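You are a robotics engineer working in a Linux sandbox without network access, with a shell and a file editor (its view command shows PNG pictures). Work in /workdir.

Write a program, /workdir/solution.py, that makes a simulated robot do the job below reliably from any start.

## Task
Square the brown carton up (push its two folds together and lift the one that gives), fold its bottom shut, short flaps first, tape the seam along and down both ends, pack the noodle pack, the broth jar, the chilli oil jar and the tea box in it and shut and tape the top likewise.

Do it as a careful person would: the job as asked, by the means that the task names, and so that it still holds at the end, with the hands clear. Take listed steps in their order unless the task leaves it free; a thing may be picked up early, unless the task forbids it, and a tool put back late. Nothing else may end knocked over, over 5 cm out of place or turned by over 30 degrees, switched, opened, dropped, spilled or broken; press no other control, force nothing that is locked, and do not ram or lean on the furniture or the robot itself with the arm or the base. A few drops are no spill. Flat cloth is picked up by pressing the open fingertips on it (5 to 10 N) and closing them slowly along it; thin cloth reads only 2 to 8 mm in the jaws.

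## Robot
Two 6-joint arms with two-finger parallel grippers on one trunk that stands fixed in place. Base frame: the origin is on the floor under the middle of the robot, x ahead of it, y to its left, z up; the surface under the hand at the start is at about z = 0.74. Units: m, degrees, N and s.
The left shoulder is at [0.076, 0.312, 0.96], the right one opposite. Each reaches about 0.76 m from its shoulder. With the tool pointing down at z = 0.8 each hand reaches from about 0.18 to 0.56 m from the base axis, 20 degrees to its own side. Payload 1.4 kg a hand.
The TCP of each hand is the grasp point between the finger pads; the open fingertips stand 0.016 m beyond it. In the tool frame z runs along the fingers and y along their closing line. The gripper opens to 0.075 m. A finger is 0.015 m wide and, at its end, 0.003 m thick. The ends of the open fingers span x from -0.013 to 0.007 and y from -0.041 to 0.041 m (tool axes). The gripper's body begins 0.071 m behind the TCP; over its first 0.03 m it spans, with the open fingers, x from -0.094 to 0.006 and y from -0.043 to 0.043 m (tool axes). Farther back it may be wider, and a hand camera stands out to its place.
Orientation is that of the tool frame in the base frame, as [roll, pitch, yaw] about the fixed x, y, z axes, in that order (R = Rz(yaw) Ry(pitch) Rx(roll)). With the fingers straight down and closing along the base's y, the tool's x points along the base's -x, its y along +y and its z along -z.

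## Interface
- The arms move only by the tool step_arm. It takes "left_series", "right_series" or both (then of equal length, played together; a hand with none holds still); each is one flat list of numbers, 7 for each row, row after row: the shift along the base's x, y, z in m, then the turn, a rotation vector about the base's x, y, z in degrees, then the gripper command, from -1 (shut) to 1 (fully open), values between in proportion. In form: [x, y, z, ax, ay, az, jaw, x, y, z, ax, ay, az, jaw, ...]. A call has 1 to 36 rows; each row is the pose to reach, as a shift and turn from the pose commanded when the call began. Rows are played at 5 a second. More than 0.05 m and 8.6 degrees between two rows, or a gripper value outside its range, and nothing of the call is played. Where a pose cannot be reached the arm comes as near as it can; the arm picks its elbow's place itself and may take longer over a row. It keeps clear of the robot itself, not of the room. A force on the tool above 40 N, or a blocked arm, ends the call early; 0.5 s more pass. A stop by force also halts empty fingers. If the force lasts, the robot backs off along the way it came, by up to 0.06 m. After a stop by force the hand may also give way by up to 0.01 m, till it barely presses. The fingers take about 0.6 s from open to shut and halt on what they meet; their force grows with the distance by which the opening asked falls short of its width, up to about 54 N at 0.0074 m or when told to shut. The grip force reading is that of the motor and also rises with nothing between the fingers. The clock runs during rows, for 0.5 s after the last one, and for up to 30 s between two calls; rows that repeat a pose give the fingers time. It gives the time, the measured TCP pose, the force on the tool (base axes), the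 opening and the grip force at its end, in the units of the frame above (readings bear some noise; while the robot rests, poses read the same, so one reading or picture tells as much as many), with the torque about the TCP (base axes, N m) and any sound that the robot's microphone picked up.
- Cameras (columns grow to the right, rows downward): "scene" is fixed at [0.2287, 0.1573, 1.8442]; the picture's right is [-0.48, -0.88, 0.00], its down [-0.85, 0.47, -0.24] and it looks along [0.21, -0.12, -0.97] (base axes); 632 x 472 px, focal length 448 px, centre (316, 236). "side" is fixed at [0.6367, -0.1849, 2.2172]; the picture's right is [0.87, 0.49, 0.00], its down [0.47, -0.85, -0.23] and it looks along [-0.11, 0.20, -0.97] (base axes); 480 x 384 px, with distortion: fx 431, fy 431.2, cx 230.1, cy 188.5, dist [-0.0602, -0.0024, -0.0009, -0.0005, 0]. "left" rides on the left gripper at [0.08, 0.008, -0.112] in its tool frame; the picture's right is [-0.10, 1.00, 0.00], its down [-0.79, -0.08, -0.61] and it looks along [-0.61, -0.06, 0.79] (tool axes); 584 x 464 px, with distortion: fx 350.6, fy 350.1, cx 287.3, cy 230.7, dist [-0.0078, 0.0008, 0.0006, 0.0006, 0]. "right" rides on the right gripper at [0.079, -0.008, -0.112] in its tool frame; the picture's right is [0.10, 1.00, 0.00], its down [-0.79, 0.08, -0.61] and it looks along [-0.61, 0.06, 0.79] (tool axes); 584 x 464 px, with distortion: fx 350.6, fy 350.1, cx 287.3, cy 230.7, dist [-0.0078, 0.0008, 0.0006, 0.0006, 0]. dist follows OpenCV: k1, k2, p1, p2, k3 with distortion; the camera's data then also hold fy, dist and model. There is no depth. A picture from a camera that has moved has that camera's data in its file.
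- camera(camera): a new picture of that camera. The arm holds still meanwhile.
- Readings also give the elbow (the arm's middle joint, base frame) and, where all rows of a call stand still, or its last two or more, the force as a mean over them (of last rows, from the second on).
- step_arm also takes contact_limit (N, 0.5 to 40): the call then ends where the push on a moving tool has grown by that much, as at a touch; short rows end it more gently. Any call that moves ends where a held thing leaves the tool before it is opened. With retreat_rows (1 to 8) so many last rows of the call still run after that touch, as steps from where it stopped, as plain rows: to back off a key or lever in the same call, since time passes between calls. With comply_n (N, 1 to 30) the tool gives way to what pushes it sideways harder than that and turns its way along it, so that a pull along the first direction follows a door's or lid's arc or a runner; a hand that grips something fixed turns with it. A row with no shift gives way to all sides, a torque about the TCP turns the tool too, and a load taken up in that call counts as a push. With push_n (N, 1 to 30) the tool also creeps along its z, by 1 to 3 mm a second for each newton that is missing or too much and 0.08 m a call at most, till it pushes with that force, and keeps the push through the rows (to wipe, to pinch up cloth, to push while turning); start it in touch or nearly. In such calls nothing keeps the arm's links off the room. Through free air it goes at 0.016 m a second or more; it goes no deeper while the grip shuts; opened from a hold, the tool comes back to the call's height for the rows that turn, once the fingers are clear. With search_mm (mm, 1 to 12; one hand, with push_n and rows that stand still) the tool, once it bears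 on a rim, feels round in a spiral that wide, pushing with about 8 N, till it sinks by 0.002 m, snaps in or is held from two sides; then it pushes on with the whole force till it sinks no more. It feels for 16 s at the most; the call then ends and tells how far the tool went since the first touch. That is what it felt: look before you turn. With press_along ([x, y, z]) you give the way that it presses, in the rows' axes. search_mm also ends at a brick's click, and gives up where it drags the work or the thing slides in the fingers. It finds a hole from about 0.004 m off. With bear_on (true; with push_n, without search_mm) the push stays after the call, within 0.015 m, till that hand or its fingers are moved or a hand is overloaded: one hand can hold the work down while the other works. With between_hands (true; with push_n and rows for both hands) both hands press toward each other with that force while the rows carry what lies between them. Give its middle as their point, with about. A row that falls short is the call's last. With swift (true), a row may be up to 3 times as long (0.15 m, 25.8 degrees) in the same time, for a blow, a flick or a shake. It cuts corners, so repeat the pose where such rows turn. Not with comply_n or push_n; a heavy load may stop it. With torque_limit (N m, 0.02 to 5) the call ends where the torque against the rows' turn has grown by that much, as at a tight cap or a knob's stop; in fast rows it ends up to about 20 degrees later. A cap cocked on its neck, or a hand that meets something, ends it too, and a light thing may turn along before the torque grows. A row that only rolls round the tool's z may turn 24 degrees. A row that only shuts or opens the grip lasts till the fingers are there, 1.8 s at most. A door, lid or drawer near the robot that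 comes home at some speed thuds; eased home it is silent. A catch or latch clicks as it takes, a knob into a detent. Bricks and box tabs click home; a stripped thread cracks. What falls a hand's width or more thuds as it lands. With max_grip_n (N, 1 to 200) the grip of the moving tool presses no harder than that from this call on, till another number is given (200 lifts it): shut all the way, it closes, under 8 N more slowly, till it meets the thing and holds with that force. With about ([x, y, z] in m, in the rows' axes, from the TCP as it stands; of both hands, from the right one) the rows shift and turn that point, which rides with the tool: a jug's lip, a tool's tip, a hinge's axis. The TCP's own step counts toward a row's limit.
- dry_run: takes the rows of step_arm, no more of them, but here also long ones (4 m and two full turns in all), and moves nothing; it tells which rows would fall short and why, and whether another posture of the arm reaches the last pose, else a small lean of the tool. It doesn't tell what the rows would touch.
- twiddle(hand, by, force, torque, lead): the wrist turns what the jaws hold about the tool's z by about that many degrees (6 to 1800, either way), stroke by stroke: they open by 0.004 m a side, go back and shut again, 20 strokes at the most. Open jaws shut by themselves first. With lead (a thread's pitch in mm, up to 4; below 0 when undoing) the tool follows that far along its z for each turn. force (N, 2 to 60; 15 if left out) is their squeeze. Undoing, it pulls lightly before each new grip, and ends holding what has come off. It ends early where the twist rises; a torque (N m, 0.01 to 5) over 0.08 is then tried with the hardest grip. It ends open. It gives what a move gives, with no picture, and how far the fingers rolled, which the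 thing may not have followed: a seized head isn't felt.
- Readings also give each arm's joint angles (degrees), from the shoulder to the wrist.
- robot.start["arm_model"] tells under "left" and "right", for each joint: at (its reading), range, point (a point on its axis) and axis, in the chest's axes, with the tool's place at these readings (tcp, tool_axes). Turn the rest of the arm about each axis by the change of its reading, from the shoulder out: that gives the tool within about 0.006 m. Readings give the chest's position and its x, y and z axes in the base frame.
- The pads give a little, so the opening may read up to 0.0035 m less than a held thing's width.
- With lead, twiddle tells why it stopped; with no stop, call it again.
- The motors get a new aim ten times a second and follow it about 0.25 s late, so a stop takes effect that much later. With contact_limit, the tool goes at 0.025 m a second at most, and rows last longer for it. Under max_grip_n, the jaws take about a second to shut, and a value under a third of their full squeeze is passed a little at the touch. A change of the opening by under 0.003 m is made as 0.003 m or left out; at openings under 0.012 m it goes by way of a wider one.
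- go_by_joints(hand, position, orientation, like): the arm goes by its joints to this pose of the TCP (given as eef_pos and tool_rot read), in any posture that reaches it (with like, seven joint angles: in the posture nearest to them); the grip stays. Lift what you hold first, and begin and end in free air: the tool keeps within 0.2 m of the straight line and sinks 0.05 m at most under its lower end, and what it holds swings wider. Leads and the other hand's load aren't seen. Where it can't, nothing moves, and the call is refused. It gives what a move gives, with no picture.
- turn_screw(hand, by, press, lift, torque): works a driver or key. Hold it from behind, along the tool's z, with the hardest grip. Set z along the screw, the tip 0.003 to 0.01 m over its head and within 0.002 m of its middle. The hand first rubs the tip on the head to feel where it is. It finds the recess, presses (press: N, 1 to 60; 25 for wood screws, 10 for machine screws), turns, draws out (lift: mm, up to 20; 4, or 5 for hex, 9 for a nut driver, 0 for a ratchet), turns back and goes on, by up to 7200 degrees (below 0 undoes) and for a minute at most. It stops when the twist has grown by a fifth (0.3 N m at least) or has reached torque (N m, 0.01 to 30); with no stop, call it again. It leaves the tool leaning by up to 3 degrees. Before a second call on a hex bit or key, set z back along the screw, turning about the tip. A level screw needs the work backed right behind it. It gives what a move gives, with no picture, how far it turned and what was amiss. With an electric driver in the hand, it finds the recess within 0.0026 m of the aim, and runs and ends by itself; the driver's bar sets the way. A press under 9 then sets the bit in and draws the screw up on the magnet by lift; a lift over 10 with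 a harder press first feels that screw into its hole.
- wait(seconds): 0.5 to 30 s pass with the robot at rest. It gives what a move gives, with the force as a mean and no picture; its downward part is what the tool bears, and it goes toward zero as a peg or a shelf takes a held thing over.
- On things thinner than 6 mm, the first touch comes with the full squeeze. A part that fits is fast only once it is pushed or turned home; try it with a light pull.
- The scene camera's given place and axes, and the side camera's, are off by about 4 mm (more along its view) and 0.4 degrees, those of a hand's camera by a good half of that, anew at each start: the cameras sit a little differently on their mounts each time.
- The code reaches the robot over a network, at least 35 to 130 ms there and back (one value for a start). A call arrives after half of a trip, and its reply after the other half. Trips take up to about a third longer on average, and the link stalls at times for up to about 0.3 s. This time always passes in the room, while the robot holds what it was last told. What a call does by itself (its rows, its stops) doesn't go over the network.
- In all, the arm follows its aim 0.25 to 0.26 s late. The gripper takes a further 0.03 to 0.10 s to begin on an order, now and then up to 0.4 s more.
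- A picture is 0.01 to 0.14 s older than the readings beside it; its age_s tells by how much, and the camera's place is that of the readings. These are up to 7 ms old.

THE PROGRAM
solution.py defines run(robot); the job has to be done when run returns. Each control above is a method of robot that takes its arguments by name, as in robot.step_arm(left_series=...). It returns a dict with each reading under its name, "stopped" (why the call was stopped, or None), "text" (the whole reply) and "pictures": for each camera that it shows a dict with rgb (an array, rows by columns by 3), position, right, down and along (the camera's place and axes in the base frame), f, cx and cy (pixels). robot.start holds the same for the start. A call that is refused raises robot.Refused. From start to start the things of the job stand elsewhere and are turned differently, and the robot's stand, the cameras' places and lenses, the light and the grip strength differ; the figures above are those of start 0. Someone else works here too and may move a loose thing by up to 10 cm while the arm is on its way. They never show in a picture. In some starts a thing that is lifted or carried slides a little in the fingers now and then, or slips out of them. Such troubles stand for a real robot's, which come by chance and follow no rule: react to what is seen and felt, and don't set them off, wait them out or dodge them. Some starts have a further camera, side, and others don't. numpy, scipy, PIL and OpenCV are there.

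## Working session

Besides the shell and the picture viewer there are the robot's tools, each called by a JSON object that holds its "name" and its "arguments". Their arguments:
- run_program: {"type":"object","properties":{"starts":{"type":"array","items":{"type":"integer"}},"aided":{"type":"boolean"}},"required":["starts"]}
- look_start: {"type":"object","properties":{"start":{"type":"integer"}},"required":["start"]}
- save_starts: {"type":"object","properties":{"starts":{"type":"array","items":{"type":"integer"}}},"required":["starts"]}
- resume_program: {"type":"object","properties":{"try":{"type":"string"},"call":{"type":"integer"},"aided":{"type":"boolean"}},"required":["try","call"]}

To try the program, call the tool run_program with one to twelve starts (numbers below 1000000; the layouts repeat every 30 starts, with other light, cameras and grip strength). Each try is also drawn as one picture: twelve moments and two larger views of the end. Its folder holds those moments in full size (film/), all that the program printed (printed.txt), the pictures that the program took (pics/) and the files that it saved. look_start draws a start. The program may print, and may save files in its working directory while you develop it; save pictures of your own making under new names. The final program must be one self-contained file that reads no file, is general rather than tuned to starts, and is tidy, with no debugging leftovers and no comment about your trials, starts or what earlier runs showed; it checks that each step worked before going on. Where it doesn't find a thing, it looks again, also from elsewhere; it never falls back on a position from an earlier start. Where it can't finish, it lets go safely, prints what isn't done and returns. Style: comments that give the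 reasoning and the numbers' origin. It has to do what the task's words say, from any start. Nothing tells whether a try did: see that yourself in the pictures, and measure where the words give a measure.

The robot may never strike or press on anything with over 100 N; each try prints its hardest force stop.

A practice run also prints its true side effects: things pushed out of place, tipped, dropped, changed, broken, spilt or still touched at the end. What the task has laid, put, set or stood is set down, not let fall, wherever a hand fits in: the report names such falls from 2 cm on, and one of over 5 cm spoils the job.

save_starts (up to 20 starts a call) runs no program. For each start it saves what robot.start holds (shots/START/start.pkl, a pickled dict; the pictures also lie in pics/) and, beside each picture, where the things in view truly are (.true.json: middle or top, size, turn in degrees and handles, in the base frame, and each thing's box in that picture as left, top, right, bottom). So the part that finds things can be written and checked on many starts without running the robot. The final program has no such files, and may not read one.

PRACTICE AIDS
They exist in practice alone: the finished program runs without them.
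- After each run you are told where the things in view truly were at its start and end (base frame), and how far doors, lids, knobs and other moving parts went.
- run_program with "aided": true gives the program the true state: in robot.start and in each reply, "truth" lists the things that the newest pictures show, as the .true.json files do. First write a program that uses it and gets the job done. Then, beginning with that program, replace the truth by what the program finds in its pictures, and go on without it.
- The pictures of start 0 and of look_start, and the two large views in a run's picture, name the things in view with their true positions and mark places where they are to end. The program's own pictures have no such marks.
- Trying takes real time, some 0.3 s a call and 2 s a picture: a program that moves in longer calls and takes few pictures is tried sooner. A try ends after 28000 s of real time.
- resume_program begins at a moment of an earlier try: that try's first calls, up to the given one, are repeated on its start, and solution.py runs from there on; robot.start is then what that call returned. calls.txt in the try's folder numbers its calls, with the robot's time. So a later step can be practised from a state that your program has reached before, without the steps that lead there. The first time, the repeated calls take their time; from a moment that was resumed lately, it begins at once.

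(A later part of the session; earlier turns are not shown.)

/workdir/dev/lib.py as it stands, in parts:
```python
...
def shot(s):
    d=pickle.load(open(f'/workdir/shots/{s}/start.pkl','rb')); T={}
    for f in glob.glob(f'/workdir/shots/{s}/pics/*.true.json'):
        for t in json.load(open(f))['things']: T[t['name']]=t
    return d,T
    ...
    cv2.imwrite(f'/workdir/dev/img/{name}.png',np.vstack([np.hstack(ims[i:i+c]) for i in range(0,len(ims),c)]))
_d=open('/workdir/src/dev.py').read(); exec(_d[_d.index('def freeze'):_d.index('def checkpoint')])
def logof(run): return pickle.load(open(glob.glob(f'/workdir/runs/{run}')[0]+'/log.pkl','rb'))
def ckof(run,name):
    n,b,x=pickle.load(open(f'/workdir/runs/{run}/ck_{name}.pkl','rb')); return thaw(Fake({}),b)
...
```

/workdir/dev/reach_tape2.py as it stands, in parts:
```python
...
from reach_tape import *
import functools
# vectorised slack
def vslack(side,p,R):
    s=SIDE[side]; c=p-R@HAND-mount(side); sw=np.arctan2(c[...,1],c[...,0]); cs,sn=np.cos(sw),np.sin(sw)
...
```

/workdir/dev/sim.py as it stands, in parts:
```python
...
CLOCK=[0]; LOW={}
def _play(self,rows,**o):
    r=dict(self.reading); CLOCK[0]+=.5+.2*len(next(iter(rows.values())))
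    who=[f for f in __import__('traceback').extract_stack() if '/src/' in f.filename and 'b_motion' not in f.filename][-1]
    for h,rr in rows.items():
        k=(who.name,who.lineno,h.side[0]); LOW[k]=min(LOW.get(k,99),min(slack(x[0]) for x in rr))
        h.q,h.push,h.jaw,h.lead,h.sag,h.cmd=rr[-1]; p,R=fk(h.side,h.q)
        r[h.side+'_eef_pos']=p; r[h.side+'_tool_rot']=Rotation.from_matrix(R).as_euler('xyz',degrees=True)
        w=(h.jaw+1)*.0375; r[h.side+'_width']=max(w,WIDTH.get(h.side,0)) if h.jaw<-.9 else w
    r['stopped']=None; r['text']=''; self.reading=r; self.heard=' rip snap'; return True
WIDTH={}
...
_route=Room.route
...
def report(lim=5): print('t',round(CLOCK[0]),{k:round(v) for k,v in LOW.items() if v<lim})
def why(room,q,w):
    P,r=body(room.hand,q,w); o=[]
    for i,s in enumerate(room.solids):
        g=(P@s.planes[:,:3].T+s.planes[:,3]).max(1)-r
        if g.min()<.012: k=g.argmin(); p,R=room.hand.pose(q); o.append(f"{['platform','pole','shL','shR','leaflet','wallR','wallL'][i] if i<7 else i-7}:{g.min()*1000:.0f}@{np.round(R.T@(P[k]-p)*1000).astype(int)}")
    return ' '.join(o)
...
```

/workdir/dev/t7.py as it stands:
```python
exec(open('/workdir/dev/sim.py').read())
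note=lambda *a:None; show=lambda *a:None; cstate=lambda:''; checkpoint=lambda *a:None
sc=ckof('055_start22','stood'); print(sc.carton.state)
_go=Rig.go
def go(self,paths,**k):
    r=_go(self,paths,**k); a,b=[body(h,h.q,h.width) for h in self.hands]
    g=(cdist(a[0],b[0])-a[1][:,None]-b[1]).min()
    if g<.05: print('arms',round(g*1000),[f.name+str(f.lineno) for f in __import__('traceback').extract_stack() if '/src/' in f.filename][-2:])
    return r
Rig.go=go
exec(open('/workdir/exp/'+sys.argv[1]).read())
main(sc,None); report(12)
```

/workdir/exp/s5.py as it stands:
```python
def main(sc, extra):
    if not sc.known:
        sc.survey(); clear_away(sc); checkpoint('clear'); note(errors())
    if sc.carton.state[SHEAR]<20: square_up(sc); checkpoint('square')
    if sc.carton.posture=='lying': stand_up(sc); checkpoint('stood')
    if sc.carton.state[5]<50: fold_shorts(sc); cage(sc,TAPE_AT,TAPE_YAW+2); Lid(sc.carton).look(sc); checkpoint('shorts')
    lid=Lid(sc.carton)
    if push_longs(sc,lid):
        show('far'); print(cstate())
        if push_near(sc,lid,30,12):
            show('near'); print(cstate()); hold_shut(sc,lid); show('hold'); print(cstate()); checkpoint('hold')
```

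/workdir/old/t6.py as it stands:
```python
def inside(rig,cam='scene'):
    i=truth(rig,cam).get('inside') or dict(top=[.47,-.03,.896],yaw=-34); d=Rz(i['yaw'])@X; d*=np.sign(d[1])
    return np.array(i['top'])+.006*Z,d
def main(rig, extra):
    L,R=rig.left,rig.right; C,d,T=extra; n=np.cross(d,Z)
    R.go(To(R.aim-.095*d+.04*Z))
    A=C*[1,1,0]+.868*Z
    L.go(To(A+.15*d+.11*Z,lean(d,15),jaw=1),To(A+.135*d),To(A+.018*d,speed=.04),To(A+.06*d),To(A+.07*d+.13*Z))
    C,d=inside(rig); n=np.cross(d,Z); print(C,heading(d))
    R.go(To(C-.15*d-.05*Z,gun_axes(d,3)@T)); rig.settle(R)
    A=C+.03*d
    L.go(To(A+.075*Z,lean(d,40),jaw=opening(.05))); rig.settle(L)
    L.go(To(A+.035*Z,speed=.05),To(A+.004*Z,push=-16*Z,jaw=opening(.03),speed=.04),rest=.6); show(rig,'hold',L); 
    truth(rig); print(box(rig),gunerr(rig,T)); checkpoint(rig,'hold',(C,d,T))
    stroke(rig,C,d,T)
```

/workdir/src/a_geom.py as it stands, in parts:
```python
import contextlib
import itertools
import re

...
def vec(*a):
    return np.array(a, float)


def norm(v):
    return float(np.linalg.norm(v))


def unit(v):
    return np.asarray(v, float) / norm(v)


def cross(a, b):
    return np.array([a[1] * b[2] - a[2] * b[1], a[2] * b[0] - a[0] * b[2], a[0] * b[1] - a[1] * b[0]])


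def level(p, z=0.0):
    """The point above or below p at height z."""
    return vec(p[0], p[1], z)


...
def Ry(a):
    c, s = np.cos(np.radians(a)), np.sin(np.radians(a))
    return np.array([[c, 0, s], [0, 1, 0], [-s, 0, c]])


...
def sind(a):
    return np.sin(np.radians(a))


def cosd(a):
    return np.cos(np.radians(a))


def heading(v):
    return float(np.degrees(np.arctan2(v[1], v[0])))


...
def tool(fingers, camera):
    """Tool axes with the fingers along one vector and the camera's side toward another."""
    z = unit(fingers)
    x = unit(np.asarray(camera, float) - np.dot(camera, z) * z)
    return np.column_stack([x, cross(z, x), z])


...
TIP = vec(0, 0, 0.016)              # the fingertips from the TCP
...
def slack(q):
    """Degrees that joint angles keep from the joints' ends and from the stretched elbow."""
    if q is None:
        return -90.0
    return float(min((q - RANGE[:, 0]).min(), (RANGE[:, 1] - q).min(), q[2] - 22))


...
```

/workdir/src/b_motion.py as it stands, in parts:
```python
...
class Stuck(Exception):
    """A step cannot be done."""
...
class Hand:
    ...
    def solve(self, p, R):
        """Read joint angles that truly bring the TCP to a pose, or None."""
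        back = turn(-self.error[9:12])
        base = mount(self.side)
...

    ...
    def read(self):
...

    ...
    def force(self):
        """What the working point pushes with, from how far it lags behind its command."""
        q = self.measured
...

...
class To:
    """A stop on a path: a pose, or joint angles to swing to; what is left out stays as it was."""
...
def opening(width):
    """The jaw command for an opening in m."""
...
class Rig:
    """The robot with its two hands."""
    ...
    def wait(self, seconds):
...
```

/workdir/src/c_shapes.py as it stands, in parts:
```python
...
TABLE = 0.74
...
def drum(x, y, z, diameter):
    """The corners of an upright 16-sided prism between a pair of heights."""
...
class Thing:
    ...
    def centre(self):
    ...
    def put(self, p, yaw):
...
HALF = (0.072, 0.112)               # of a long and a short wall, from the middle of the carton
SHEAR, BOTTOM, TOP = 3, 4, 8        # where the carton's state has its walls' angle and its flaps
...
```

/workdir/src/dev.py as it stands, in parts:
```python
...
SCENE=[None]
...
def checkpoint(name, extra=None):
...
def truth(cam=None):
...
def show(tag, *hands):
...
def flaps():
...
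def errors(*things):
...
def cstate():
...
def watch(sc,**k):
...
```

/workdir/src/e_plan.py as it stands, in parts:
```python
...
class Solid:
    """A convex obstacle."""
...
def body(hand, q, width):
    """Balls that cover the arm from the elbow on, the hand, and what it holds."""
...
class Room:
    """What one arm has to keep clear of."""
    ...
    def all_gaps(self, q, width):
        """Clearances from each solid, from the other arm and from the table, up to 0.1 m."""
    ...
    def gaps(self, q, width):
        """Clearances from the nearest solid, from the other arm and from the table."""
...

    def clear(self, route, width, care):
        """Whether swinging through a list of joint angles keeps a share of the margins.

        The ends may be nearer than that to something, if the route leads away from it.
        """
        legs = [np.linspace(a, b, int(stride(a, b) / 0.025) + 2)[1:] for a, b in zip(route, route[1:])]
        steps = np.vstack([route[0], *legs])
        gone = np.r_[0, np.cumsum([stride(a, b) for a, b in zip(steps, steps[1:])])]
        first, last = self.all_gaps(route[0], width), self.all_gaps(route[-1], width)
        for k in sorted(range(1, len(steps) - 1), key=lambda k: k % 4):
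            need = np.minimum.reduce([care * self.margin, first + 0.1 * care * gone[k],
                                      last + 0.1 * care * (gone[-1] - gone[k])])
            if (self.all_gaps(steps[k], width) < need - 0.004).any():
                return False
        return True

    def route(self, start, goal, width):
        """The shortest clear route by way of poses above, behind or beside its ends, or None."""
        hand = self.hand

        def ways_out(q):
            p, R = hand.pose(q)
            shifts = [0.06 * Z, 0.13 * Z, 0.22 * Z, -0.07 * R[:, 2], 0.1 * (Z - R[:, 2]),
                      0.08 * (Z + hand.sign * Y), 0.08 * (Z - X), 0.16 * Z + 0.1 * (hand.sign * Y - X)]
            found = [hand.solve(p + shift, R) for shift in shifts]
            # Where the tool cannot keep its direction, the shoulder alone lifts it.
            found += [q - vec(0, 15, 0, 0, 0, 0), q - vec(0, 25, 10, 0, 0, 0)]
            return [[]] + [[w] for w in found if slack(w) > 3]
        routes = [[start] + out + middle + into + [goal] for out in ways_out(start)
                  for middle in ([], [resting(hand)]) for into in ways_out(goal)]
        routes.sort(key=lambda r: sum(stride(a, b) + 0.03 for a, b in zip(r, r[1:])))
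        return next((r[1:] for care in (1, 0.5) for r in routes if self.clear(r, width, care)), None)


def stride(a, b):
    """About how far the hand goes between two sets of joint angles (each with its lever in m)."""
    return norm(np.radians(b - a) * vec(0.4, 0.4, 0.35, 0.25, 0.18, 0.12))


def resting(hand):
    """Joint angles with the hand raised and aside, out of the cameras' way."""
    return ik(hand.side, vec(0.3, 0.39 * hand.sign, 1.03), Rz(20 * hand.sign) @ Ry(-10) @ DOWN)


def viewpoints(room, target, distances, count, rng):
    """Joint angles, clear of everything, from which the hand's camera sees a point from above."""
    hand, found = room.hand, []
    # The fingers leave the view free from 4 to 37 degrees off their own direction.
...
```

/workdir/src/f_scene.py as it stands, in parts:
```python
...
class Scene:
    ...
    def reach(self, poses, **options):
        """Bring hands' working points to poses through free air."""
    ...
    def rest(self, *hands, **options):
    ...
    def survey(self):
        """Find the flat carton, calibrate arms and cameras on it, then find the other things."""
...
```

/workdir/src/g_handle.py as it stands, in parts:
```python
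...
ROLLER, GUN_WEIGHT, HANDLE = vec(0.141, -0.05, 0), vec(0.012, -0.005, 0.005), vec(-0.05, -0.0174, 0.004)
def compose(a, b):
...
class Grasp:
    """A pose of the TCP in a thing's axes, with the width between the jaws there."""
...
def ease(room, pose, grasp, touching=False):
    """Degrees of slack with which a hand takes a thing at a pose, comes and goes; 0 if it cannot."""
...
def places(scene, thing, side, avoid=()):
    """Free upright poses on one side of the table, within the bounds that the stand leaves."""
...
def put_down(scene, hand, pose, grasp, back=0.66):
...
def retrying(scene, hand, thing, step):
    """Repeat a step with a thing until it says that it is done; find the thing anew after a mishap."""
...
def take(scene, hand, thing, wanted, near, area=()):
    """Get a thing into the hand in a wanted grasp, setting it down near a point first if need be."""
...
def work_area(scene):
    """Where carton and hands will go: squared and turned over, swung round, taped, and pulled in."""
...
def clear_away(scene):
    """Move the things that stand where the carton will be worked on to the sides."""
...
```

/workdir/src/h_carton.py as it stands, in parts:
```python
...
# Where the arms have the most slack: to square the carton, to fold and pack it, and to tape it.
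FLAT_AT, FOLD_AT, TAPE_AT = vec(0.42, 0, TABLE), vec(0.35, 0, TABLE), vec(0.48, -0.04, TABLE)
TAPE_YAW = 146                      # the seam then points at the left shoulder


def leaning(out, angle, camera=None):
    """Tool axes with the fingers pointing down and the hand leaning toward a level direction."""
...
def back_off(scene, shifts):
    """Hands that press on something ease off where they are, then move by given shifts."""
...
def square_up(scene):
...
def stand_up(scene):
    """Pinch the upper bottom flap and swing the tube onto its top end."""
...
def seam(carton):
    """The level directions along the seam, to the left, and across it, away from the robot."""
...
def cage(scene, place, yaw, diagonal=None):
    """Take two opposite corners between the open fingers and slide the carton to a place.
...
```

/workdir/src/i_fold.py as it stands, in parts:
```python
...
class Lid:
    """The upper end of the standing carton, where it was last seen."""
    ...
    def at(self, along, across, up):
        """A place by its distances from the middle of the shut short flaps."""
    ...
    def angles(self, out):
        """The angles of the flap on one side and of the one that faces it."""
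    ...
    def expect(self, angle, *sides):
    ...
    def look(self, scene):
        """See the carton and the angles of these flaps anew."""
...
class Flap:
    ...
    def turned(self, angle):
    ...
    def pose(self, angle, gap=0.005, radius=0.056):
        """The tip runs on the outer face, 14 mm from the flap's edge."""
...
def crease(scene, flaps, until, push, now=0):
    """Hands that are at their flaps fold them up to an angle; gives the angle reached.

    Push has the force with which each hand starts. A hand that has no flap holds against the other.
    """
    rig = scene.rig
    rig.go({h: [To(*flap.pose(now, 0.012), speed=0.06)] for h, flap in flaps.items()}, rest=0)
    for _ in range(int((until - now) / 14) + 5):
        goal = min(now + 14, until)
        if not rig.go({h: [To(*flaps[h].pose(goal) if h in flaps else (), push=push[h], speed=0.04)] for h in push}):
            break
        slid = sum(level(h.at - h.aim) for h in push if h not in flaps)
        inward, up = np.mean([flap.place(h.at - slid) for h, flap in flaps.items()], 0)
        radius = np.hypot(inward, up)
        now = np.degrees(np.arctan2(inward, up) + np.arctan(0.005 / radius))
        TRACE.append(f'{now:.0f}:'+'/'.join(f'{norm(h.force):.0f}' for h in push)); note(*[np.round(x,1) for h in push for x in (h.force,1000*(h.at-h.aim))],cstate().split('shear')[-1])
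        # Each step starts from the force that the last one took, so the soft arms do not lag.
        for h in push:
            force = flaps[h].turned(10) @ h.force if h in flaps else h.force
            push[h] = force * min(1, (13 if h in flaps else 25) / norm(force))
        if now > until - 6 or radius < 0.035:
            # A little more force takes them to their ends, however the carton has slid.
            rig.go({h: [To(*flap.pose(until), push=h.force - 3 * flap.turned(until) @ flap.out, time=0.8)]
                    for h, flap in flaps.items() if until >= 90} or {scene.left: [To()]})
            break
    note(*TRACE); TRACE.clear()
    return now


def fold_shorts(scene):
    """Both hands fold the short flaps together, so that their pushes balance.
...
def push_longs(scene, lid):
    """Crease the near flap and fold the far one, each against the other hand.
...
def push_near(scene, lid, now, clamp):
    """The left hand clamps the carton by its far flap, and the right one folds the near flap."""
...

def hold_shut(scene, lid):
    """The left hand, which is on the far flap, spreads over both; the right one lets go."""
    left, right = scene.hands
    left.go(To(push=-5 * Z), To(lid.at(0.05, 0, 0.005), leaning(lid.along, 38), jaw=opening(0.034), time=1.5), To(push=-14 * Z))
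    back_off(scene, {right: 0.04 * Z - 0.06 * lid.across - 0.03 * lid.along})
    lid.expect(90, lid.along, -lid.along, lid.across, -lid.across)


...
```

```bash
cd /workdir; python3 - <<'E'
s=open('src/i_fold.py').read()
s=s.replace('''    for _ in range(int((until - now) / 14) + 5):
        goal = min(now + 14, until)
''','''    for _ in range(int((until - now) / 14) + 7):
        before, goal = now, min(now + 14, until)
''')
s=s.replace('''            force = flaps[h].turned(10) @ h.force if h in flaps else h.force
            push[h] = force * min(1, (13 if h in flaps else 25) / norm(force))
''','''            force = flaps[h].turned(min(10, now - before)) @ h.force if h in flaps else h.force
            push[h] = force * min(1.15 if now - before < 5 else 1, (13 if h in flaps else 25) / norm(force))
''')
s=s.replace('''            # A little more force takes them to their ends, however the carton has slid.
            rig.go({h: [To(*flap.pose(until), push=h.force - 3 * flap.turned(until) @ flap.out, time=0.8)]
                    for h, flap in flaps.items() if until >= 90} or {scene.left: [To()]})
            break
''','''            break
    if now > 80:
        # A little more force takes them to their ends, however the carton has slid.
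        rig.go({h: [To(*flap.pose(until), push=h.force - 3 * flap.turned(until) @ flap.out, time=0.8)] for h, flap in flaps.items()})
''')
a=s.index('def hold_shut(')
s=s[:a]+'''def fold_longs(scene):
    """Fold the long flaps at the place for taping. Let go after 8 s, they stay about half shut."""
    carton, (left, right) = scene.carton, scene.hands
    for _ in range(3):
        bring(scene, TAPE_AT, TAPE_YAW)
        lid = Lid(carton)
        done = push_longs(scene, lid) and push_near(scene, lid, 30, 12)
        scene.rig.wait(8)
        note(cstate())
        scene.rig.go({h: [To(h.at + 0.04 * Z + 0.015 * h.sign * lid.across, push=0 * Z, time=1.5),
                          To(h.at + 0.07 * Z + 0.05 * h.sign * lid.across)] for h in scene.hands})
        lid.expect(50 if done else 20, lid.across, -lid.across)
        if min(lid.look(scene).angles(lid.across)) > 30 and done:
            return
    raise Stuck('the long flaps do not stay folded')


TRACE=[]
'''
open('src/i_fold.py','w').write(s)
s=open('src/h_carton.py').read()
s=s.rstrip('\n')+'''


def bring(scene, place, yaw):
    """Slide the standing carton until it is seen at a place, with its seam at a heading."""
    carton = scene.carton
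    for tolerance in (1, 1, 1.5, 2):
        if (norm(level(carton.centre - place)) < 0.02 * tolerance
                and abs(heading(seam(carton)[0]) - yaw) < 6 * tolerance):
            return
        cage(scene, place, yaw)
        watch(scene)
    raise Stuck('the carton cannot be brought into place')


def turn_over(scene):
    """Clasp the taped carton by its ends, lift it, roll the wrists and set it on its bottom.

    The tips press below its centre of weight, so that it hangs upright even if it slips.
    """
    carton, rig = scene.carton, scene.rig
    bring(scene, FLIP_AT, 90)
    start, along = level(carton.centre), seam(carton)[0]

    def clasp(hand, share, z, roll, slant, gap=0.0):
        out = hand.sign * unit(along + share * (Y - along))
        # The tips have friction only when the fingers are nearly square to the wall.
        return (level(start + share * (FOLD_AT - start), z) + (HALF[1] + 0.002 + gap) * out,
                leaning(out, slant, Ry(roll) @ -X), -7 * out)
    scene.left.point = scene.right.point = TIP
    scene.reach({h: clasp(h, 0, 0.83, -90, 72, 0.03)[:2] for h in scene.hands}, jaw=-1)
    rig.go({h: [To(clasp(h, 0, 0.825, -90, 72)[0], speed=0.04), To(*clasp(h, 0, 0.825, -90, 72))] for h in scene.hands}, rest=0.4)
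    # Its corners sweep 0.11 m round the tips.
    way = ((0.1, 0.875, -80, 72), (0.3, 0.885, -45, 74), (0.5, 0.885, 0, 74), (0.7, 0.885, 45, 74),
           (0.9, 0.865, 90, 72), (1, 0.816, 90, 66))
    rig.go({h: [To(*clasp(h, *stop), speed=0.06, spin=30) for stop in way] for h in scene.hands}, rest=0.4)
    back_off(scene, {h: 0.04 * h.sign * Y + 0.01 * Z for h in scene.hands})
    # Rolled about its seam, the carton's frame keeps its heading.
    carton.posture = 'upright'
    carton.put(FOLD_AT, -90)
    watch(scene)
'''
s=s.replace('''FLAT_AT, FOLD_AT, TAPE_AT = vec(0.42, 0, TABLE), vec(0.35, 0, TABLE), vec(0.48, -0.04, TABLE)
''','''FLAT_AT, FOLD_AT, TAPE_AT = vec(0.42, 0, TABLE), vec(0.35, 0, TABLE), vec(0.48, -0.04, TABLE)
FLIP_AT = vec(0.44, 0, TABLE)
''')
open('src/h_carton.py','w').write(s)
open('src/j_tape.py','w').write('''

# ---------------------------------------------------------------- taping

# With the camera toward the gun's nose the wrist has slack all along the seam.
TAPING_GRASP = Grasp(HANDLE, tool(Ry(-15) @ -Z, X), 0.022)


def fetch_gun(scene):
    """Get the gun into the right hand; gives the pose in which it lay."""
    gun, right = scene.gun, scene.right
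    area = [Solid(drum(*scene.carton.centre[:2], (0.6, 0.9), 0.32))]
    retrying(scene, right, gun, lambda: take(scene, right, gun, [TAPING_GRASP], vec(0.36, -0.36), area))
    return gun.pose()


def hold_shut(scene, lid):
    """The left hand comes down astride the long flaps' edges; whether it has pressed both shut."""
    left = scene.left
    left.point = TIP
    scene.reach({left: (lid.at(0.04, 0, 0.085), leaning(lid.along, 40))}, jaw=opening(0.06))
    left.go(To(lid.at(0.04, 0, 0.04), speed=0.05), To(lid.at(0.04, 0, 0.025), push=-9 * Z, jaw=opening(0.044)),
            To(lid.at(0.04, 0, 0.008), push=-16 * Z, jaw=opening(0.032), speed=0.04), rest=0.6)
    show('astride',left); note(cstate())
    return norm(left.at - left.aim) < 0.015


def lay_tape(scene, lid):
    """Roll the tape up the right end, along the seam and down the left end, and cut it.

    It rips audibly as it comes off the roll, and snaps when the roller gets 8 cm from where it
    last stuck. The roller would jump at the corners, so it is lifted round them.
    """
    (left, right), along = scene.hands, lid.along
    wall, top, low = HALF[1] + 0.013, 0.017, -0.052         # for the roller's middle; it is 22 mm thick

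    def roller(s, z, push=0 * Z, **pace):
        # The handle leans ahead more and more, so that the roller leads at the second end too.
        return To(lid.at(s, 0, z), gun_axes(np.interp(s, (-0.06, 0.09), (0, 62))), push=push, **{'speed': 0.035, **pace})

    def gun_axes(lean):
        nose = -cosd(lean) * Z - sind(lean) * along
        return np.column_stack([nose, cross(nose, lid.across), -lid.across]) @ scene.gun.grip[1].T

    def roll(*stops, rips=0):
        done = right.go(*stops)
        a = right.at - lid.middle
        print(f"{a@along*1e3:.0f},{a@lid.across*1e3:.0f},{a[2]*1e3:.0f} F{right.force@along:.1f},{right.force[2]:.1f}" + ' R' * scene.rig.heard.count(' rip') + ' SNAP' * ('snap' in scene.rig.heard), end=' | '); note(gunerr(), cstate())
        if not right.holds:
            raise Slipped
        return done and 'snap' not in scene.rig.heard and scene.rig.heard.count(' rip') >= rips

    def position():
        return (right.at - lid.middle) @ along
    right.point = compose(scene.gun.grip, (ROLLER, np.eye(3)))[0]
    stop = roller(-wall - 0.025, low)
    scene.reach({right: (stop.p, stop.R)})
    print(gunerr())
    if not hold_shut(scene, lid) or not roll(roller(-wall, low), roller(-wall, low, 5.5 * along, time=1)):
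        return False
    first = position()
    if not roll(roller(first, -0.004, 5.5 * along), rips=1):
        return False
    if not roll(roller(first - 0.002, -0.002, time=0.6), roller(first - 0.006, top + 0.012), roller(first + 0.027, top + 0.01),
                roller(first + 0.027, top, -7 * Z, time=0.8), roller(-0.055, top, -7 * Z), rips=1):
        return False
    # The tape now holds the flaps, and the left hand only has to keep the carton from sliding.
    aside = lid.at(0, 0.05, 0.006)
    left.go(To(push=0 * Z), To(left.aim + 0.03 * Z, speed=0.06),
            To(aside + 0.03 * Z, tool(-Z - 0.84 * lid.across - 0.7 * along, along), jaw=-1), To(aside, speed=0.05), To(push=-18 * Z))
    if not roll(*[roller(s, top, -7 * Z, speed=0.04) for s in np.linspace(-0.03, 0.1, 6)], rips=3):
        return False
    level_ = right.at[2] - lid.middle[2] - top
    if not roll(roller(0.1, top + 0.004, time=0.6), roller(wall + 0.01, top + 0.006), roller(wall + 0.01, -0.006),
                roller(wall, -0.006, -5 * along, time=0.8)):
        return False
    last = position()
    if not roll(roller(last, low - 0.003, -5 * along), rips=1):
        return False
    # Tipping the handle back brings the blade onto the tape.
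    for lean in (50, 42, 34, 26):
        if not roll(To(R=gun_axes(lean), spin=20)):
            break
    return 'snap' in scene.rig.heard


def tape(scene):
    carton, (left, right) = scene.carton, scene.hands
    bring(scene, TAPE_AT, TAPE_YAW)
    scene.rest(left)
    lay = fetch_gun(scene)
    checkpoint('gun', lay)
    return tape2(scene, lay)


def tape2(scene, lay):
    carton, (left, right) = scene.carton, scene.hands
    watch(scene)
    lid = Lid(carton)
    done = lay_tape(scene, lid)
    print(done)
    away = level(right.at - lid.middle)
    right.go(To(right.at, push=0 * Z, time=0.6), To(right.at + 0.03 * unit(away), speed=0.05), To(level(right.at + 0.03 * unit(away), lid.middle[2] + 0.05)))
    back_off(scene, {left: 0.05 * Z + 0.02 * lid.across})
    lid.expect(90, lid.along, -lid.along, lid.across, -lid.across)
    scene.rest(left)
    park_gun(scene, lay)


def park_gun(scene, lay):
    """Lay the gun down out of the way, or else where it lay."""
    gun, right = scene.gun, scene.right
    room = scene.room(right, gun)
    spots = sorted(places(scene, gun, -1, work_area(scene)), key=lambda pose: norm(pose[0][:2] - (0.42, -0.45)))
    put_down(scene, right, next((spot for spot in spots if ease(room, spot, TAPING_GRASP) > 8), lay), TAPING_GRASP)
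''')
s=open('src/dev.py').read()
s+='''
def gunerr():
    sc=SCENE[0]; t=truth().get('red tape gun'); g=sc.gun
    if t is None or g.grip is None: return 'gun -'
    p,G=compose(sc.right.tcp,g.grip); a,n=seam(sc.carton); e=np.array(t['centre'])-p; hd=np.array(t['handles'][0])-np.array(t['centre'])
    m=G@vec(-.0934,-.0182,0)
    return f"gun e(s,l,z) {np.round(1000*vec(e@a,e@n,e[2])).astype(int)} handle {np.round(1000*vec((hd-m)@a,(hd-m)@n,(hd-m)[2])).astype(int)} tilt {t['tilt']}"
'''
open('src/dev.py','w').write(s)
open('exp/s5.py','w').write('''def main(sc, extra):
    c=sc.carton
    if not sc.known:
        sc.survey(); clear_away(sc); checkpoint('clear'); note(errors())
    if c.state[SHEAR]<20: square_up(sc); checkpoint('square')
    if c.posture=='lying': stand_up(sc); checkpoint('stood')
    if c.state[5]<50: fold_shorts(sc); bring(sc,TAPE_AT,TAPE_YAW); checkpoint('shorts')
    if c.state[4]<30: fold_longs(sc); print(cstate()); checkpoint('longs')
    if c.state[4]<89: (tape2(sc,extra) if sc.right.held else tape(sc)); print(cstate()); checkpoint('taped')
    if c.posture!='upright': clear_away(sc); turn_over(sc); print(cstate()); checkpoint('upright')
''')
open('dev/t7.py','w').write('''exec(open('/workdir/dev/sim.py').read())
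note=lambda *a:None; show=lambda *a:None; cstate=gunerr=errors=lambda:''; checkpoint=lambda *a:print(a[0],round(CLOCK[0]),'gun',np.round(sc.gun.state))
sc=ckof(sys.argv[2],sys.argv[3]); print(sc.carton.state)
_go=Rig.go
def go(self,paths,**k):
    r=_go(self,paths,**k); a,b=[body(h,h.q,h.width) for h in self.hands]
    g=(cdist(a[0],b[0])-a[1][:,None]-b[1]).min()
    if g<.04: print('arms',round(g*1000),[f.name+str(f.lineno) for f in __import__('traceback').extract_stack() if '/src/' in f.filename][-2:])
    return r
Rig.go=go
exec(open('/workdir/exp/'+sys.argv[1]).read())
main(sc,None); report(10)
''')
s=open('dev/sim.py').read()
s=s.replace("self.heard=' rip snap'","self.heard=' rip'*5")
open('dev/sim.py','w').write(s)
E
grep -n "^def level" -A3 src/a_geom.py; for s in 0 1 5; do OMP_NUM_THREADS=1 python3 dev/t7.py s5.py 062_start$s shorts 2>&1 | tail -22 | cut -c1-400; done
```

```text
34:def level(p, z=0.0):
35-    """The point above or below p at height z."""
36-    return vec(p[0], p[1], z)
37-
arms 22 ['push_longs151', 'crease87']
arms 36 ['fold_longs169', 'push_near158']
arms 33 ['push_near160', 'crease69']
arms 26 ['push_near160', 'crease72']
arms 27 ['push_near160', 'crease72']
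arms 37 ['push_near160', 'crease72']

longs 44 gun [ 586. -432.  351.]
gun 75 gun [ 360. -340.  -60.]

-125,-0,-52 F4.7,0.0 R R R R R | -125,-0,-4 F4.8,-0.0 R R R R R | -55,-0,17 F0.0,-7.0 R R R R R | arms 21 ['roll46', 'go178']
100,-0,17 F-0.0,-7.0 R R R R R | 125,-0,-6 F-5.0,0.0 R R R R R | 125,-0,-55 F-5.0,-0.0 R R R R R | arms 31 ['roll46', 'go178']
125,-0,-55 F-5.0,0.0 R R R R R | arms 23 ['roll46', 'go178']
125,-0,-55 F-5.0,0.0 R R R R R | arms 29 ['roll46', 'go178']
125,-0,-55 F-5.0,0.0 R R R R R | 125,-0,-55 F-5.0,0.0 R R R R R | False
arms 30 ['tape2103', 'go178']
arms 36 ['tape2104', 'back_off22']

taped 140 gun [ 360. -340.  -60.]

upright 188 gun [ 440. -420.  -20.]
t 188 {('travel', 61, 'l'): 2, ('back_off', 22, 'l'): 2, ('cage', 191, 'l'): 7}
    ~~~~~~~~^^^^^^^^^^^^^^^^^^^^^^^^^^^^^^^^^^^^^^^^^^^^^^^^^^^^^^^^^^^^^^^^^^^^^^^^^^^^^^^^^^^^^^^^^^^^
  File "/workdir/src/g_handle.py", line 171, in retrying
    if step():
       ~~~~^^
  File "/workdir/src/j_tape.py", line 13, in <lambda>
    retrying(scene, right, gun, lambda: take(scene, right, gun, [TAPING_GRASP], vec(0.36, -0.36), area))
                                        ~~~~^^^^^^^^^^^^^^^^^^^^^^^^^^^^^^^^^^^^^^^^^^^^^^^^^^^^^^^^^^^
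  File "/workdir/src/g_handle.py", line 205, in take
    carry_out(scene, hand, thing, plan)
    ~~~~~~~~~^^^^^^^^^^^^^^^^^^^^^^^^^^
  File "/workdir/src/g_handle.py", line 187, in carry_out
    put_down(scene, hand, end, grasp, back=max(back, placed([thing.dots], *end)[0][:, 0].max() + 0.03))
    ~~~~~~~~^^^^^^^^^^^^^^^^^^^^^^^^^^^^^^^^^^^^^^^^^^^^^^^^^^^^^^^^^^^^^^^^^^^^^^^^^^^^^^^^^^^^^^^^^^^
  File "/workdir/src/g_handle.py", line 162, in put_down
    scene.reach({hand: (p + 0.03 * Z, R)}, back=back)
    ~~~~~~~~~~~^^^^^^^^^^^^^^^^^^^^^^^^^^^^^^^^^^^^^^
  File "/workdir/src/f_scene.py", line 75, in reach
    self.travel({h: h.joints(*pose) for h, pose in poses.items()}, **options)
    ~~~~~~~~~~~^^^^^^^^^^^^^^^^^^^^^^^^^^^^^^^^^^^^^^^^^^^^^^^^^^^^^^^^^^^^^^
  File "/workdir/src/f_scene.py", line 59, in travel
    raise Stuck(f'there is no clear way for the {next(iter(goals)).side} arm')
Stuck: there is no clear way for the right arm
    ~~~~~~~~^^^^^^^^^^^^^^^^^^^^^^^^^^^^^^^^^^^^^^^^^^^^^^^^^^^^^^^^^^^^^^^^^^^^^^^^^^^^^^^^^^^^^^^^^^^^
  File "/workdir/src/g_handle.py", line 171, in retrying
    if step():
       ~~~~^^
  File "/workdir/src/j_tape.py", line 13, in <lambda>
    retrying(scene, right, gun, lambda: take(scene, right, gun, [TAPING_GRASP], vec(0.36, -0.36), area))
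                                        ~~~~^^^^^^^^^^^^^^^^^^^^^^^^^^^^^^^^^^^^^^^^^^^^^^^^^^^^^^^^^^^
  File "/workdir/src/g_handle.py", line 205, in take
    carry_out(scene, hand, thing, plan)
    ~~~~~~~~~^^^^^^^^^^^^^^^^^^^^^^^^^^
  File "/workdir/src/g_handle.py", line 187, in carry_out
    put_down(scene, hand, end, grasp, back=max(back, placed([thing.dots], *end)[0][:, 0].max() + 0.03))
    ~~~~~~~~^^^^^^^^^^^^^^^^^^^^^^^^^^^^^^^^^^^^^^^^^^^^^^^^^^^^^^^^^^^^^^^^^^^^^^^^^^^^^^^^^^^^^^^^^^^
  File "/workdir/src/g_handle.py", line 162, in put_down
    scene.reach({hand: (p + 0.03 * Z, R)}, back=back)
    ~~~~~~~~~~~^^^^^^^^^^^^^^^^^^^^^^^^^^^^^^^^^^^^^^
  File "/workdir/src/f_scene.py", line 75, in reach
    self.travel({h: h.joints(*pose) for h, pose in poses.items()}, **options)
    ~~~~~~~~~~~^^^^^^^^^^^^^^^^^^^^^^^^^^^^^^^^^^^^^^^^^^^^^^^^^^^^^^^^^^^^^^
  File "/workdir/src/f_scene.py", line 59, in travel
    raise Stuck(f'there is no clear way for the {next(iter(goals)).side} arm')
Stuck: there is no clear way for the right arm
```

```bash
cd /workdir; for s in 1 5; do OMP_NUM_THREADS=1 python3 dev/t7.py s5.py 062_start$s shorts 2>&1 | grep -E "no route|^longs" | cut -c1-400; done; python3 - <<'E'
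exec(open('/workdir/dev/t6.py').read().split("if __name__")[0])
for s in (1,5):
    sc=ckof(f'062_start{s}','shorts'); print(np.round(sc.sides,2),[(t.name[:3],np.round(t.state[:3]).tolist()) for t in sc.known])
o=''
for s in range(30):
    d,T=shot(s); g=T.get('red tape gun')
    o+=f" {s}:{g and np.round(np.array(g['centre'][:2])*1000).astype(int).tolist()},{g and round(g['yaw'])}"
print(o)
E
```

```text
longs 44 gun [ 420. -440.    0.]
no route right from [ 14. 100.  30.]  to [ 28. 100.  30.] 
longs 44 gun [ 420. -440.    0.]
no route right from [ 16. 100.  30.]  to [ 28. 100.  30.] 
[-0.55  0.55] [('car', [485.0, -38.0, -37.0]), ('tap', [420.0, -440.0, 0.0]), ('noo', [732.0, 392.0, 137.0]), ('bro', [640.0, -440.0, -10.0]), ('tea', [300.0, 440.0, 180.0]), ('chi', [600.0, -340.0, 110.0])]
[-0.55  0.55] [('car', [480.0, -41.0, -35.0]), ('tap', [420.0, -440.0, 0.0]), ('noo', [492.0, 387.0, 1.0]), ('bro', [600.0, -340.0, -110.0]), ('chi', [620.0, -440.0, -70.0]), ('tea', [642.0, 407.0, 85.0])]
 0:[588, -437],-8 1:[438, -260],15 2:None,None 3:None,None 4:[526, -368],-14 5:None,None 6:[522, -525],21 7:None,None 8:None,None 9:None,None 10:[436, -304],-19 11:[517, -434],19 12:[435, -458],5 13:[597, -405],7 14:None,None 15:[499, -405],17 16:[579, -395],12 17:[575, -472],30 18:None,None 19:None,None 20:None,None 21:None,None 22:[502, -317],-10 23:[545, -396],1 24:[453, -518],18 25:[600, -363],29 26:[573, -375],5 27:None,None 28:[529, -328],28 29:[472, -356],17
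```

```bash
cd /workdir; cat > /tmp/a.py <<'E'
exec(open('/workdir/dev/sim.py').read())
note=lambda *a:None; show=lambda *a:None; cstate=gunerr=errors=lambda:''; checkpoint=lambda *a:0
sc=ckof('062_start1','shorts')
def route(self,a,b,w):
    r=_route(self,a,b,w)
    if r is None:
        print(np.round(a),np.round(b),sc.gun.grip[1].round(2),[np.round(x,2) for x in compose(self.hand.pose(b),sc.gun.grip)])
        for q in np.linspace(a,b,8): print(np.round(self.gaps(q,w)*1000),why(self,q,w), np.round(self.all_gaps(q,w)[:7]*1000))
    return r
Room.route=route
sc.carton.state[[4,6]]=50; sc.rest(); fetch_gun(sc)
E
OMP_NUM_THREADS=1 python3 /tmp/a.py 2>&1 | head -16
```

```text
[-26.  30. 108.  36.  84. -21.] [ -4.  21. 121.  44.  98. 111.] [[-0.98  0.   -0.17]
 [ 0.    1.    0.  ]
 [ 0.17  0.   -0.98]] [array([ 0.36, -0.36,  0.8 ]), array([[-0.34,  0.94, -0.  ],
       [-0.94, -0.34, -0.  ],
       [-0.  ,  0.  ,  1.  ]])]
[ 14. 100.  30.]  [ 70. 100. 100. 100.  94.  14. 100.]
[ 14. 100.  22.]  [ 67. 100. 100. 100.  98.  14. 100.]
[ -1. 100.  16.] wallR:-1@[-196  -43   12] [ 75. 100. 100. 100. 100.  -1. 100.]
[-10. 100.  13.] wallR:-10@[-200  -40   13] [ 93. 100. 100. 100. 100. -10. 100.]
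[-10. 100.  13.] wallR:-10@[-202  -37   13] [100. 100. 100. 100. 100. -10. 100.]
[ -0. 100.  15.] wallR:-0@[-203  -33   13] [100. 100. 100. 100. 100.  -0. 100.]
[ 19. 100.  22.]  [100. 100. 100. 100. 100.  19. 100.]
[ 28. 100.  30.]  [ 84. 100. 100. 100. 100.  28. 100.]
Traceback (most recent call last):
  File "/tmp/a.py", line 11, in <module>
    sc.carton.state[[4,6]]=50; sc.rest(); fetch_gun(sc)
```

```bash
cd /workdir; head -22 src/a_geom.py; python3 - <<'E'
s=open('src/e_plan.py').read()
a=s.index('    def clear(self'); b=s.index('def stride(')
s=s[:a]+'''    def route(self, start, goal, width):
        """The shortest clear route by way of poses above, behind or beside the straight one, or None."""
        hand, ends = self.hand, [(q, self.all_gaps(q, width)) for q in (start, goal)]

        @functools.cache
        def clear(a, b, care):
            """Whether a swing keeps a share of the margins; near the ends, as much as these have."""
            steps = np.linspace(a, b, int(stride(vec(*a), vec(*b)) / 0.025) + 2)[:0:-1]
            for q in (q for first in range(4) for q in steps[first::4]):
                need = np.minimum.reduce([care * self.margin] + [gaps + 0.1 * care * stride(q, end) for end, gaps in ends])
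                if (self.all_gaps(q, width) < need - 0.004).any():
                    return False
            return True

        def ways_out(q):
            p, R = hand.pose(q)
            side = hand.sign * Y
            shifts = [0.06 * Z, 0.13 * Z, 0.22 * Z, -0.07 * R[:, 2], 0.1 * (Z - R[:, 2]), 0.08 * (Z + side),
                      0.08 * (Z - side), 0.08 * (Z - X), 0.16 * Z + 0.1 * (side - X)]
            found = [hand.solve(p + shift, R) for shift in shifts]
            # Where the tool cannot keep its direction, the shoulder alone lifts it.
            found += [q - vec(0, 15, 0, 0, 0, 0), q - vec(0, 25, 10, 0, 0, 0)]
            return [[]] + [[w] for w in found if slack(w) > 3]
        choices = ways_out(start), ways_out((start + goal) / 2) + [[resting(hand)]], ways_out(goal)
        routes = [[start] + out + middle + into + [goal] for out, middle, into in itertools.product(*choices)]
        routes.sort(key=lambda r: sum(stride(a, b) + 0.03 for a, b in zip(r, r[1:])))
        return next((r[1:] for care in (1, 0.5) for r in routes
                     if all(clear(tuple(a), tuple(b), care) for a, b in zip(r, r[1:]))), None)


'''+s[b:]
open('src/e_plan.py','w').write(s)
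s=open('src/a_geom.py').read()
s=s.replace('import itertools\n','import functools\nimport itertools\n')
open('src/a_geom.py','w').write(s)
E
for s in 1 5; do OMP_NUM_THREADS=1 python3 dev/t7.py s5.py 062_start$s shorts 2>&1 | grep -v -E "^arms|R R|^$" | cut -c1-300 | tail; done; ./mk s5.py 062 shorts
```

```text
import contextlib
import itertools
import re

import cv2
import numpy as np
from scipy.optimize import least_squares
from scipy.spatial import ConvexHull
from scipy.spatial.distance import cdist
from scipy.spatial.transform import Rotation

# ---------------------------------------------------------------- geometry

X, Y, Z = np.eye(3)
SIDE = {'left': 1.0, 'right': -1.0}


def vec(*a):
    return np.array(a, float)


def norm(v):
[484.711 -38.01  -37.133  90.     -2.146  94.635   0.836  95.444   0.      0.      0.      0.   ]
longs 43 gun [ 420. -440.    0.]
gun 76 gun [ 360. -360. -110.]
taped 141 gun [ 360. -360. -110.]
upright 183 gun [ 420. -460. -160.]
t 183 {('travel', 61, 'l'): 2, ('travel', 61, 'r'): 2, ('release', 150, 'r'): 7, ('release', 156, 'r'): 7, ('put_down', 164, 'r'): 2, ('back_off', 22, 'l'): 2, ('cage', 191, 'l'): 2}
[480.114 -40.804 -34.861  90.      0.597  99.992  -7.167  99.454   0.      0.      0.      0.   ]
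longs 44 gun [ 420. -440.    0.]
gun 76 gun [ 360. -360. -110.]
taped 141 gun [ 360. -360. -110.]
upright 183 gun [ 420. -460. -170.]
t 183 {('travel', 61, 'l'): 2, ('travel', 61, 'r'): 7, ('put_down', 164, 'r'): 7, ('back_off', 22, 'l'): 2, ('cage', 191, 'l'): 2}
resume 062_start0 153
resume 062_start1 251
resume 062_start5 170
```

{"name": "resume_program", "arguments": {"try": "runs/062_start0", "call": 153, "aided": true}}

```text
start 0: the program ran to its end; ended at 574 s after 124 calls; force stops 0; side effects: none; picture: runs/066_start0/film.png
truly, at the start (base frame, m): brown carton middle [0.494, 0.032, 0.742], turned -79.0 degrees; noodle pack middle [0.526, 0.315, 0.761], turned 98.0 degrees; brown carton inside top [0.455, 0.024, 0.813], turned -79.0 degrees; broth jar middle [0.611, -0.252, 0.773], turned -84.0 degrees; chilli oil jar middle [0.682, -0.185, 0.769], turned -12.0 degrees; tea box middle [0.739, 0.296, 0.77], turned -172.0 degrees; red tape gun middle [0.588, -0.437, 0.769], turned -8.0 degrees; brown carton right bottom flap middle [0.453, -0.16, 0.744], turned to -0.0 degrees (shut 90.0, open 0.0); brown carton back bottom flap middle [0.441, -0.121, 0.751], turned to 0.0 degrees (shut 90.0, open 0.0)
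truly, at the end (base frame, m): brown carton middle [0.492, -0.08, 0.856], turned 3.0 degrees; noodle pack middle [0.298, 0.428, 0.761], turned -90.0 degrees; brown carton inside top [0.488, -0.009, 0.896], turned 3.0 degrees; broth jar middle [0.611, -0.252, 0.773], turned -84.0 degrees; chilli oil jar middle [0.294, -0.461, 0.769], turned -142.0 degrees; tea box middle [0.739, 0.296, 0.77], turned -172.0 degrees; brown carton left bottom flap middle [0.409, -0.011, 0.893], turned to 98.6 degrees (shut 90.0, open 0.0); brown carton back bottom flap middle [0.48, 0.027, 0.902], turned to 90.6 degrees (shut 90.0, open 0.0); brown carton back wall middle [0.479, 0.063, 0.856], turned to 87.7 degrees (shut 90.0, open 0.0); brown carton front bottom flap middle [0.49, -0.045, 0.902], turned to 90.6 degrees (shut 90.0, open 0.0); brown carton left wall middle [0.373, -0.014, 0.856], turned to 92.3 degrees (shut 90.0, open 0.0); brown carton back top flap middle [0.479, 0.062, 0.775], turned to 0.7 degrees (shut 90.0, open 0.0); brown carton left top flap middle [0.374, -0.014, 0.779], turned to 0.3 degrees (shut 90.0, open 0.0); brown carton right bottom flap middle [0.562, -0.007, 0.893], turned to 98.8 degrees (shut 90.0, open 0.0); brown carton front top flap middle [0.492, -0.08, 0.775], turned to 0.5 degrees (shut 90.0, open 0.0); brown carton right wall middle [0.597, -0.003, 0.856], turned to 92.3 degrees (shut 90.0, open 0.0)
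truly, parts that move: brown carton right bottom flap turns from 90 (shut) to 0 (open) degrees: -0 at the start, -0 to 99.1 on the way, 98.8 at the end; brown carton back bottom flap turns from 90 (shut) to 0 (open) degrees: 0 at the start, -1.7 to 90.9 on the way, 90.6 at the end; brown carton left wall turns from 90 (shut) to 0 (open) degrees: 87.3 at the start, 87.2 to 92.6 on the way, 92.3 at the end; brown carton left bottom flap turns from 90 (shut) to 0 (open) degrees: 98.6 at the start, 98.5 to 98.6 on the way, 98.6 at the end; brown carton right wall turns from 90 (shut) to 0 (open) degrees: 87.3 at the start, 87.2 to 92.6 on the way, 92.3 at the end; brown carton front bottom flap turns from 90 (shut) to 0 (open) degrees: -0.2 at the start, -0.2 to 90.6 on the way, 90.6 at the end; brown carton back wall turns from 90 (shut) to 0 (open) degrees: 92.7 at the start, 87.4 to 92.8 on the way, 87.7 at the end; brown carton left top flap turns from 90 (shut) to 0 (open) degrees: 0.3 at the start, 0.3 to 0.3 on the way, 0.3 at the end
(186) bottom up [476, -37, -37, 90, 55, 95, 56, 95, 0, 0, 0, 0] shear 92 in [0.48, -0.042, 0.896] -36.0 bb=53 fb=53 lb=99 rb=99
== longs call 186 t=400 cpu=1
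== gun call 208 t=442 cpu=2
gun e(s,l,z) [-2  2 -4] handle [-1  0  0] tilt 90
(219) astride |l [ 0.438 -0.012  0.905] e[-5  2  0] F[  1.5  -0.9 -13.1] w0.0341
-120,-0,-57 F4.5,1.2 | -119,2,-11 F4.9,2.1 R | -61,-1,20 F0.2,-7.8 R R | 94,-4,16 F1.5,-6.3 R R R R | 126,-1,-9 F-5.0,0.4 R | 126,1,-54 F-5.3,-0.3 R | 125,1,-52 F-5.4,-0.6 | 124,2,-52 F-4.4,0.2 SNAP | True
  (230) left hand out of reach, : row 2 (row 2: the arm would meet the other arm; short by 0.033 m and 6.0 degrees)
(235) bottom up [476, -37, -36, 90, 90, 90, 90, 90, 0, 0, 0, 0] shear 92 in [0.484, 0.053, 0.896] -22.0 bb=91 fb=91 lb=99 rb=99
== taped call 235 t=510 cpu=3
(276)   File "solution.py", line 2305, in watch
    f=_w(sc,**k); note(cstate(),f'sup {f.support:.2f} n{f.count} d{np.round(f.doubt[:4],1)}'); return f
  File "solution.py", line 1708, in watch
    return scene.locate(scene.carton, spread, hands)
           ~~~~~~~~~~~~^^^^^^^^^^^^^^^^^^^^^^^^^^^^^
  File "solution.py", line 1329, in locate
    raise Lost(f'the {thing.name} is not to be seen')
<run_path>.Lost: the carton is not to be seen

slack 258l:0
```

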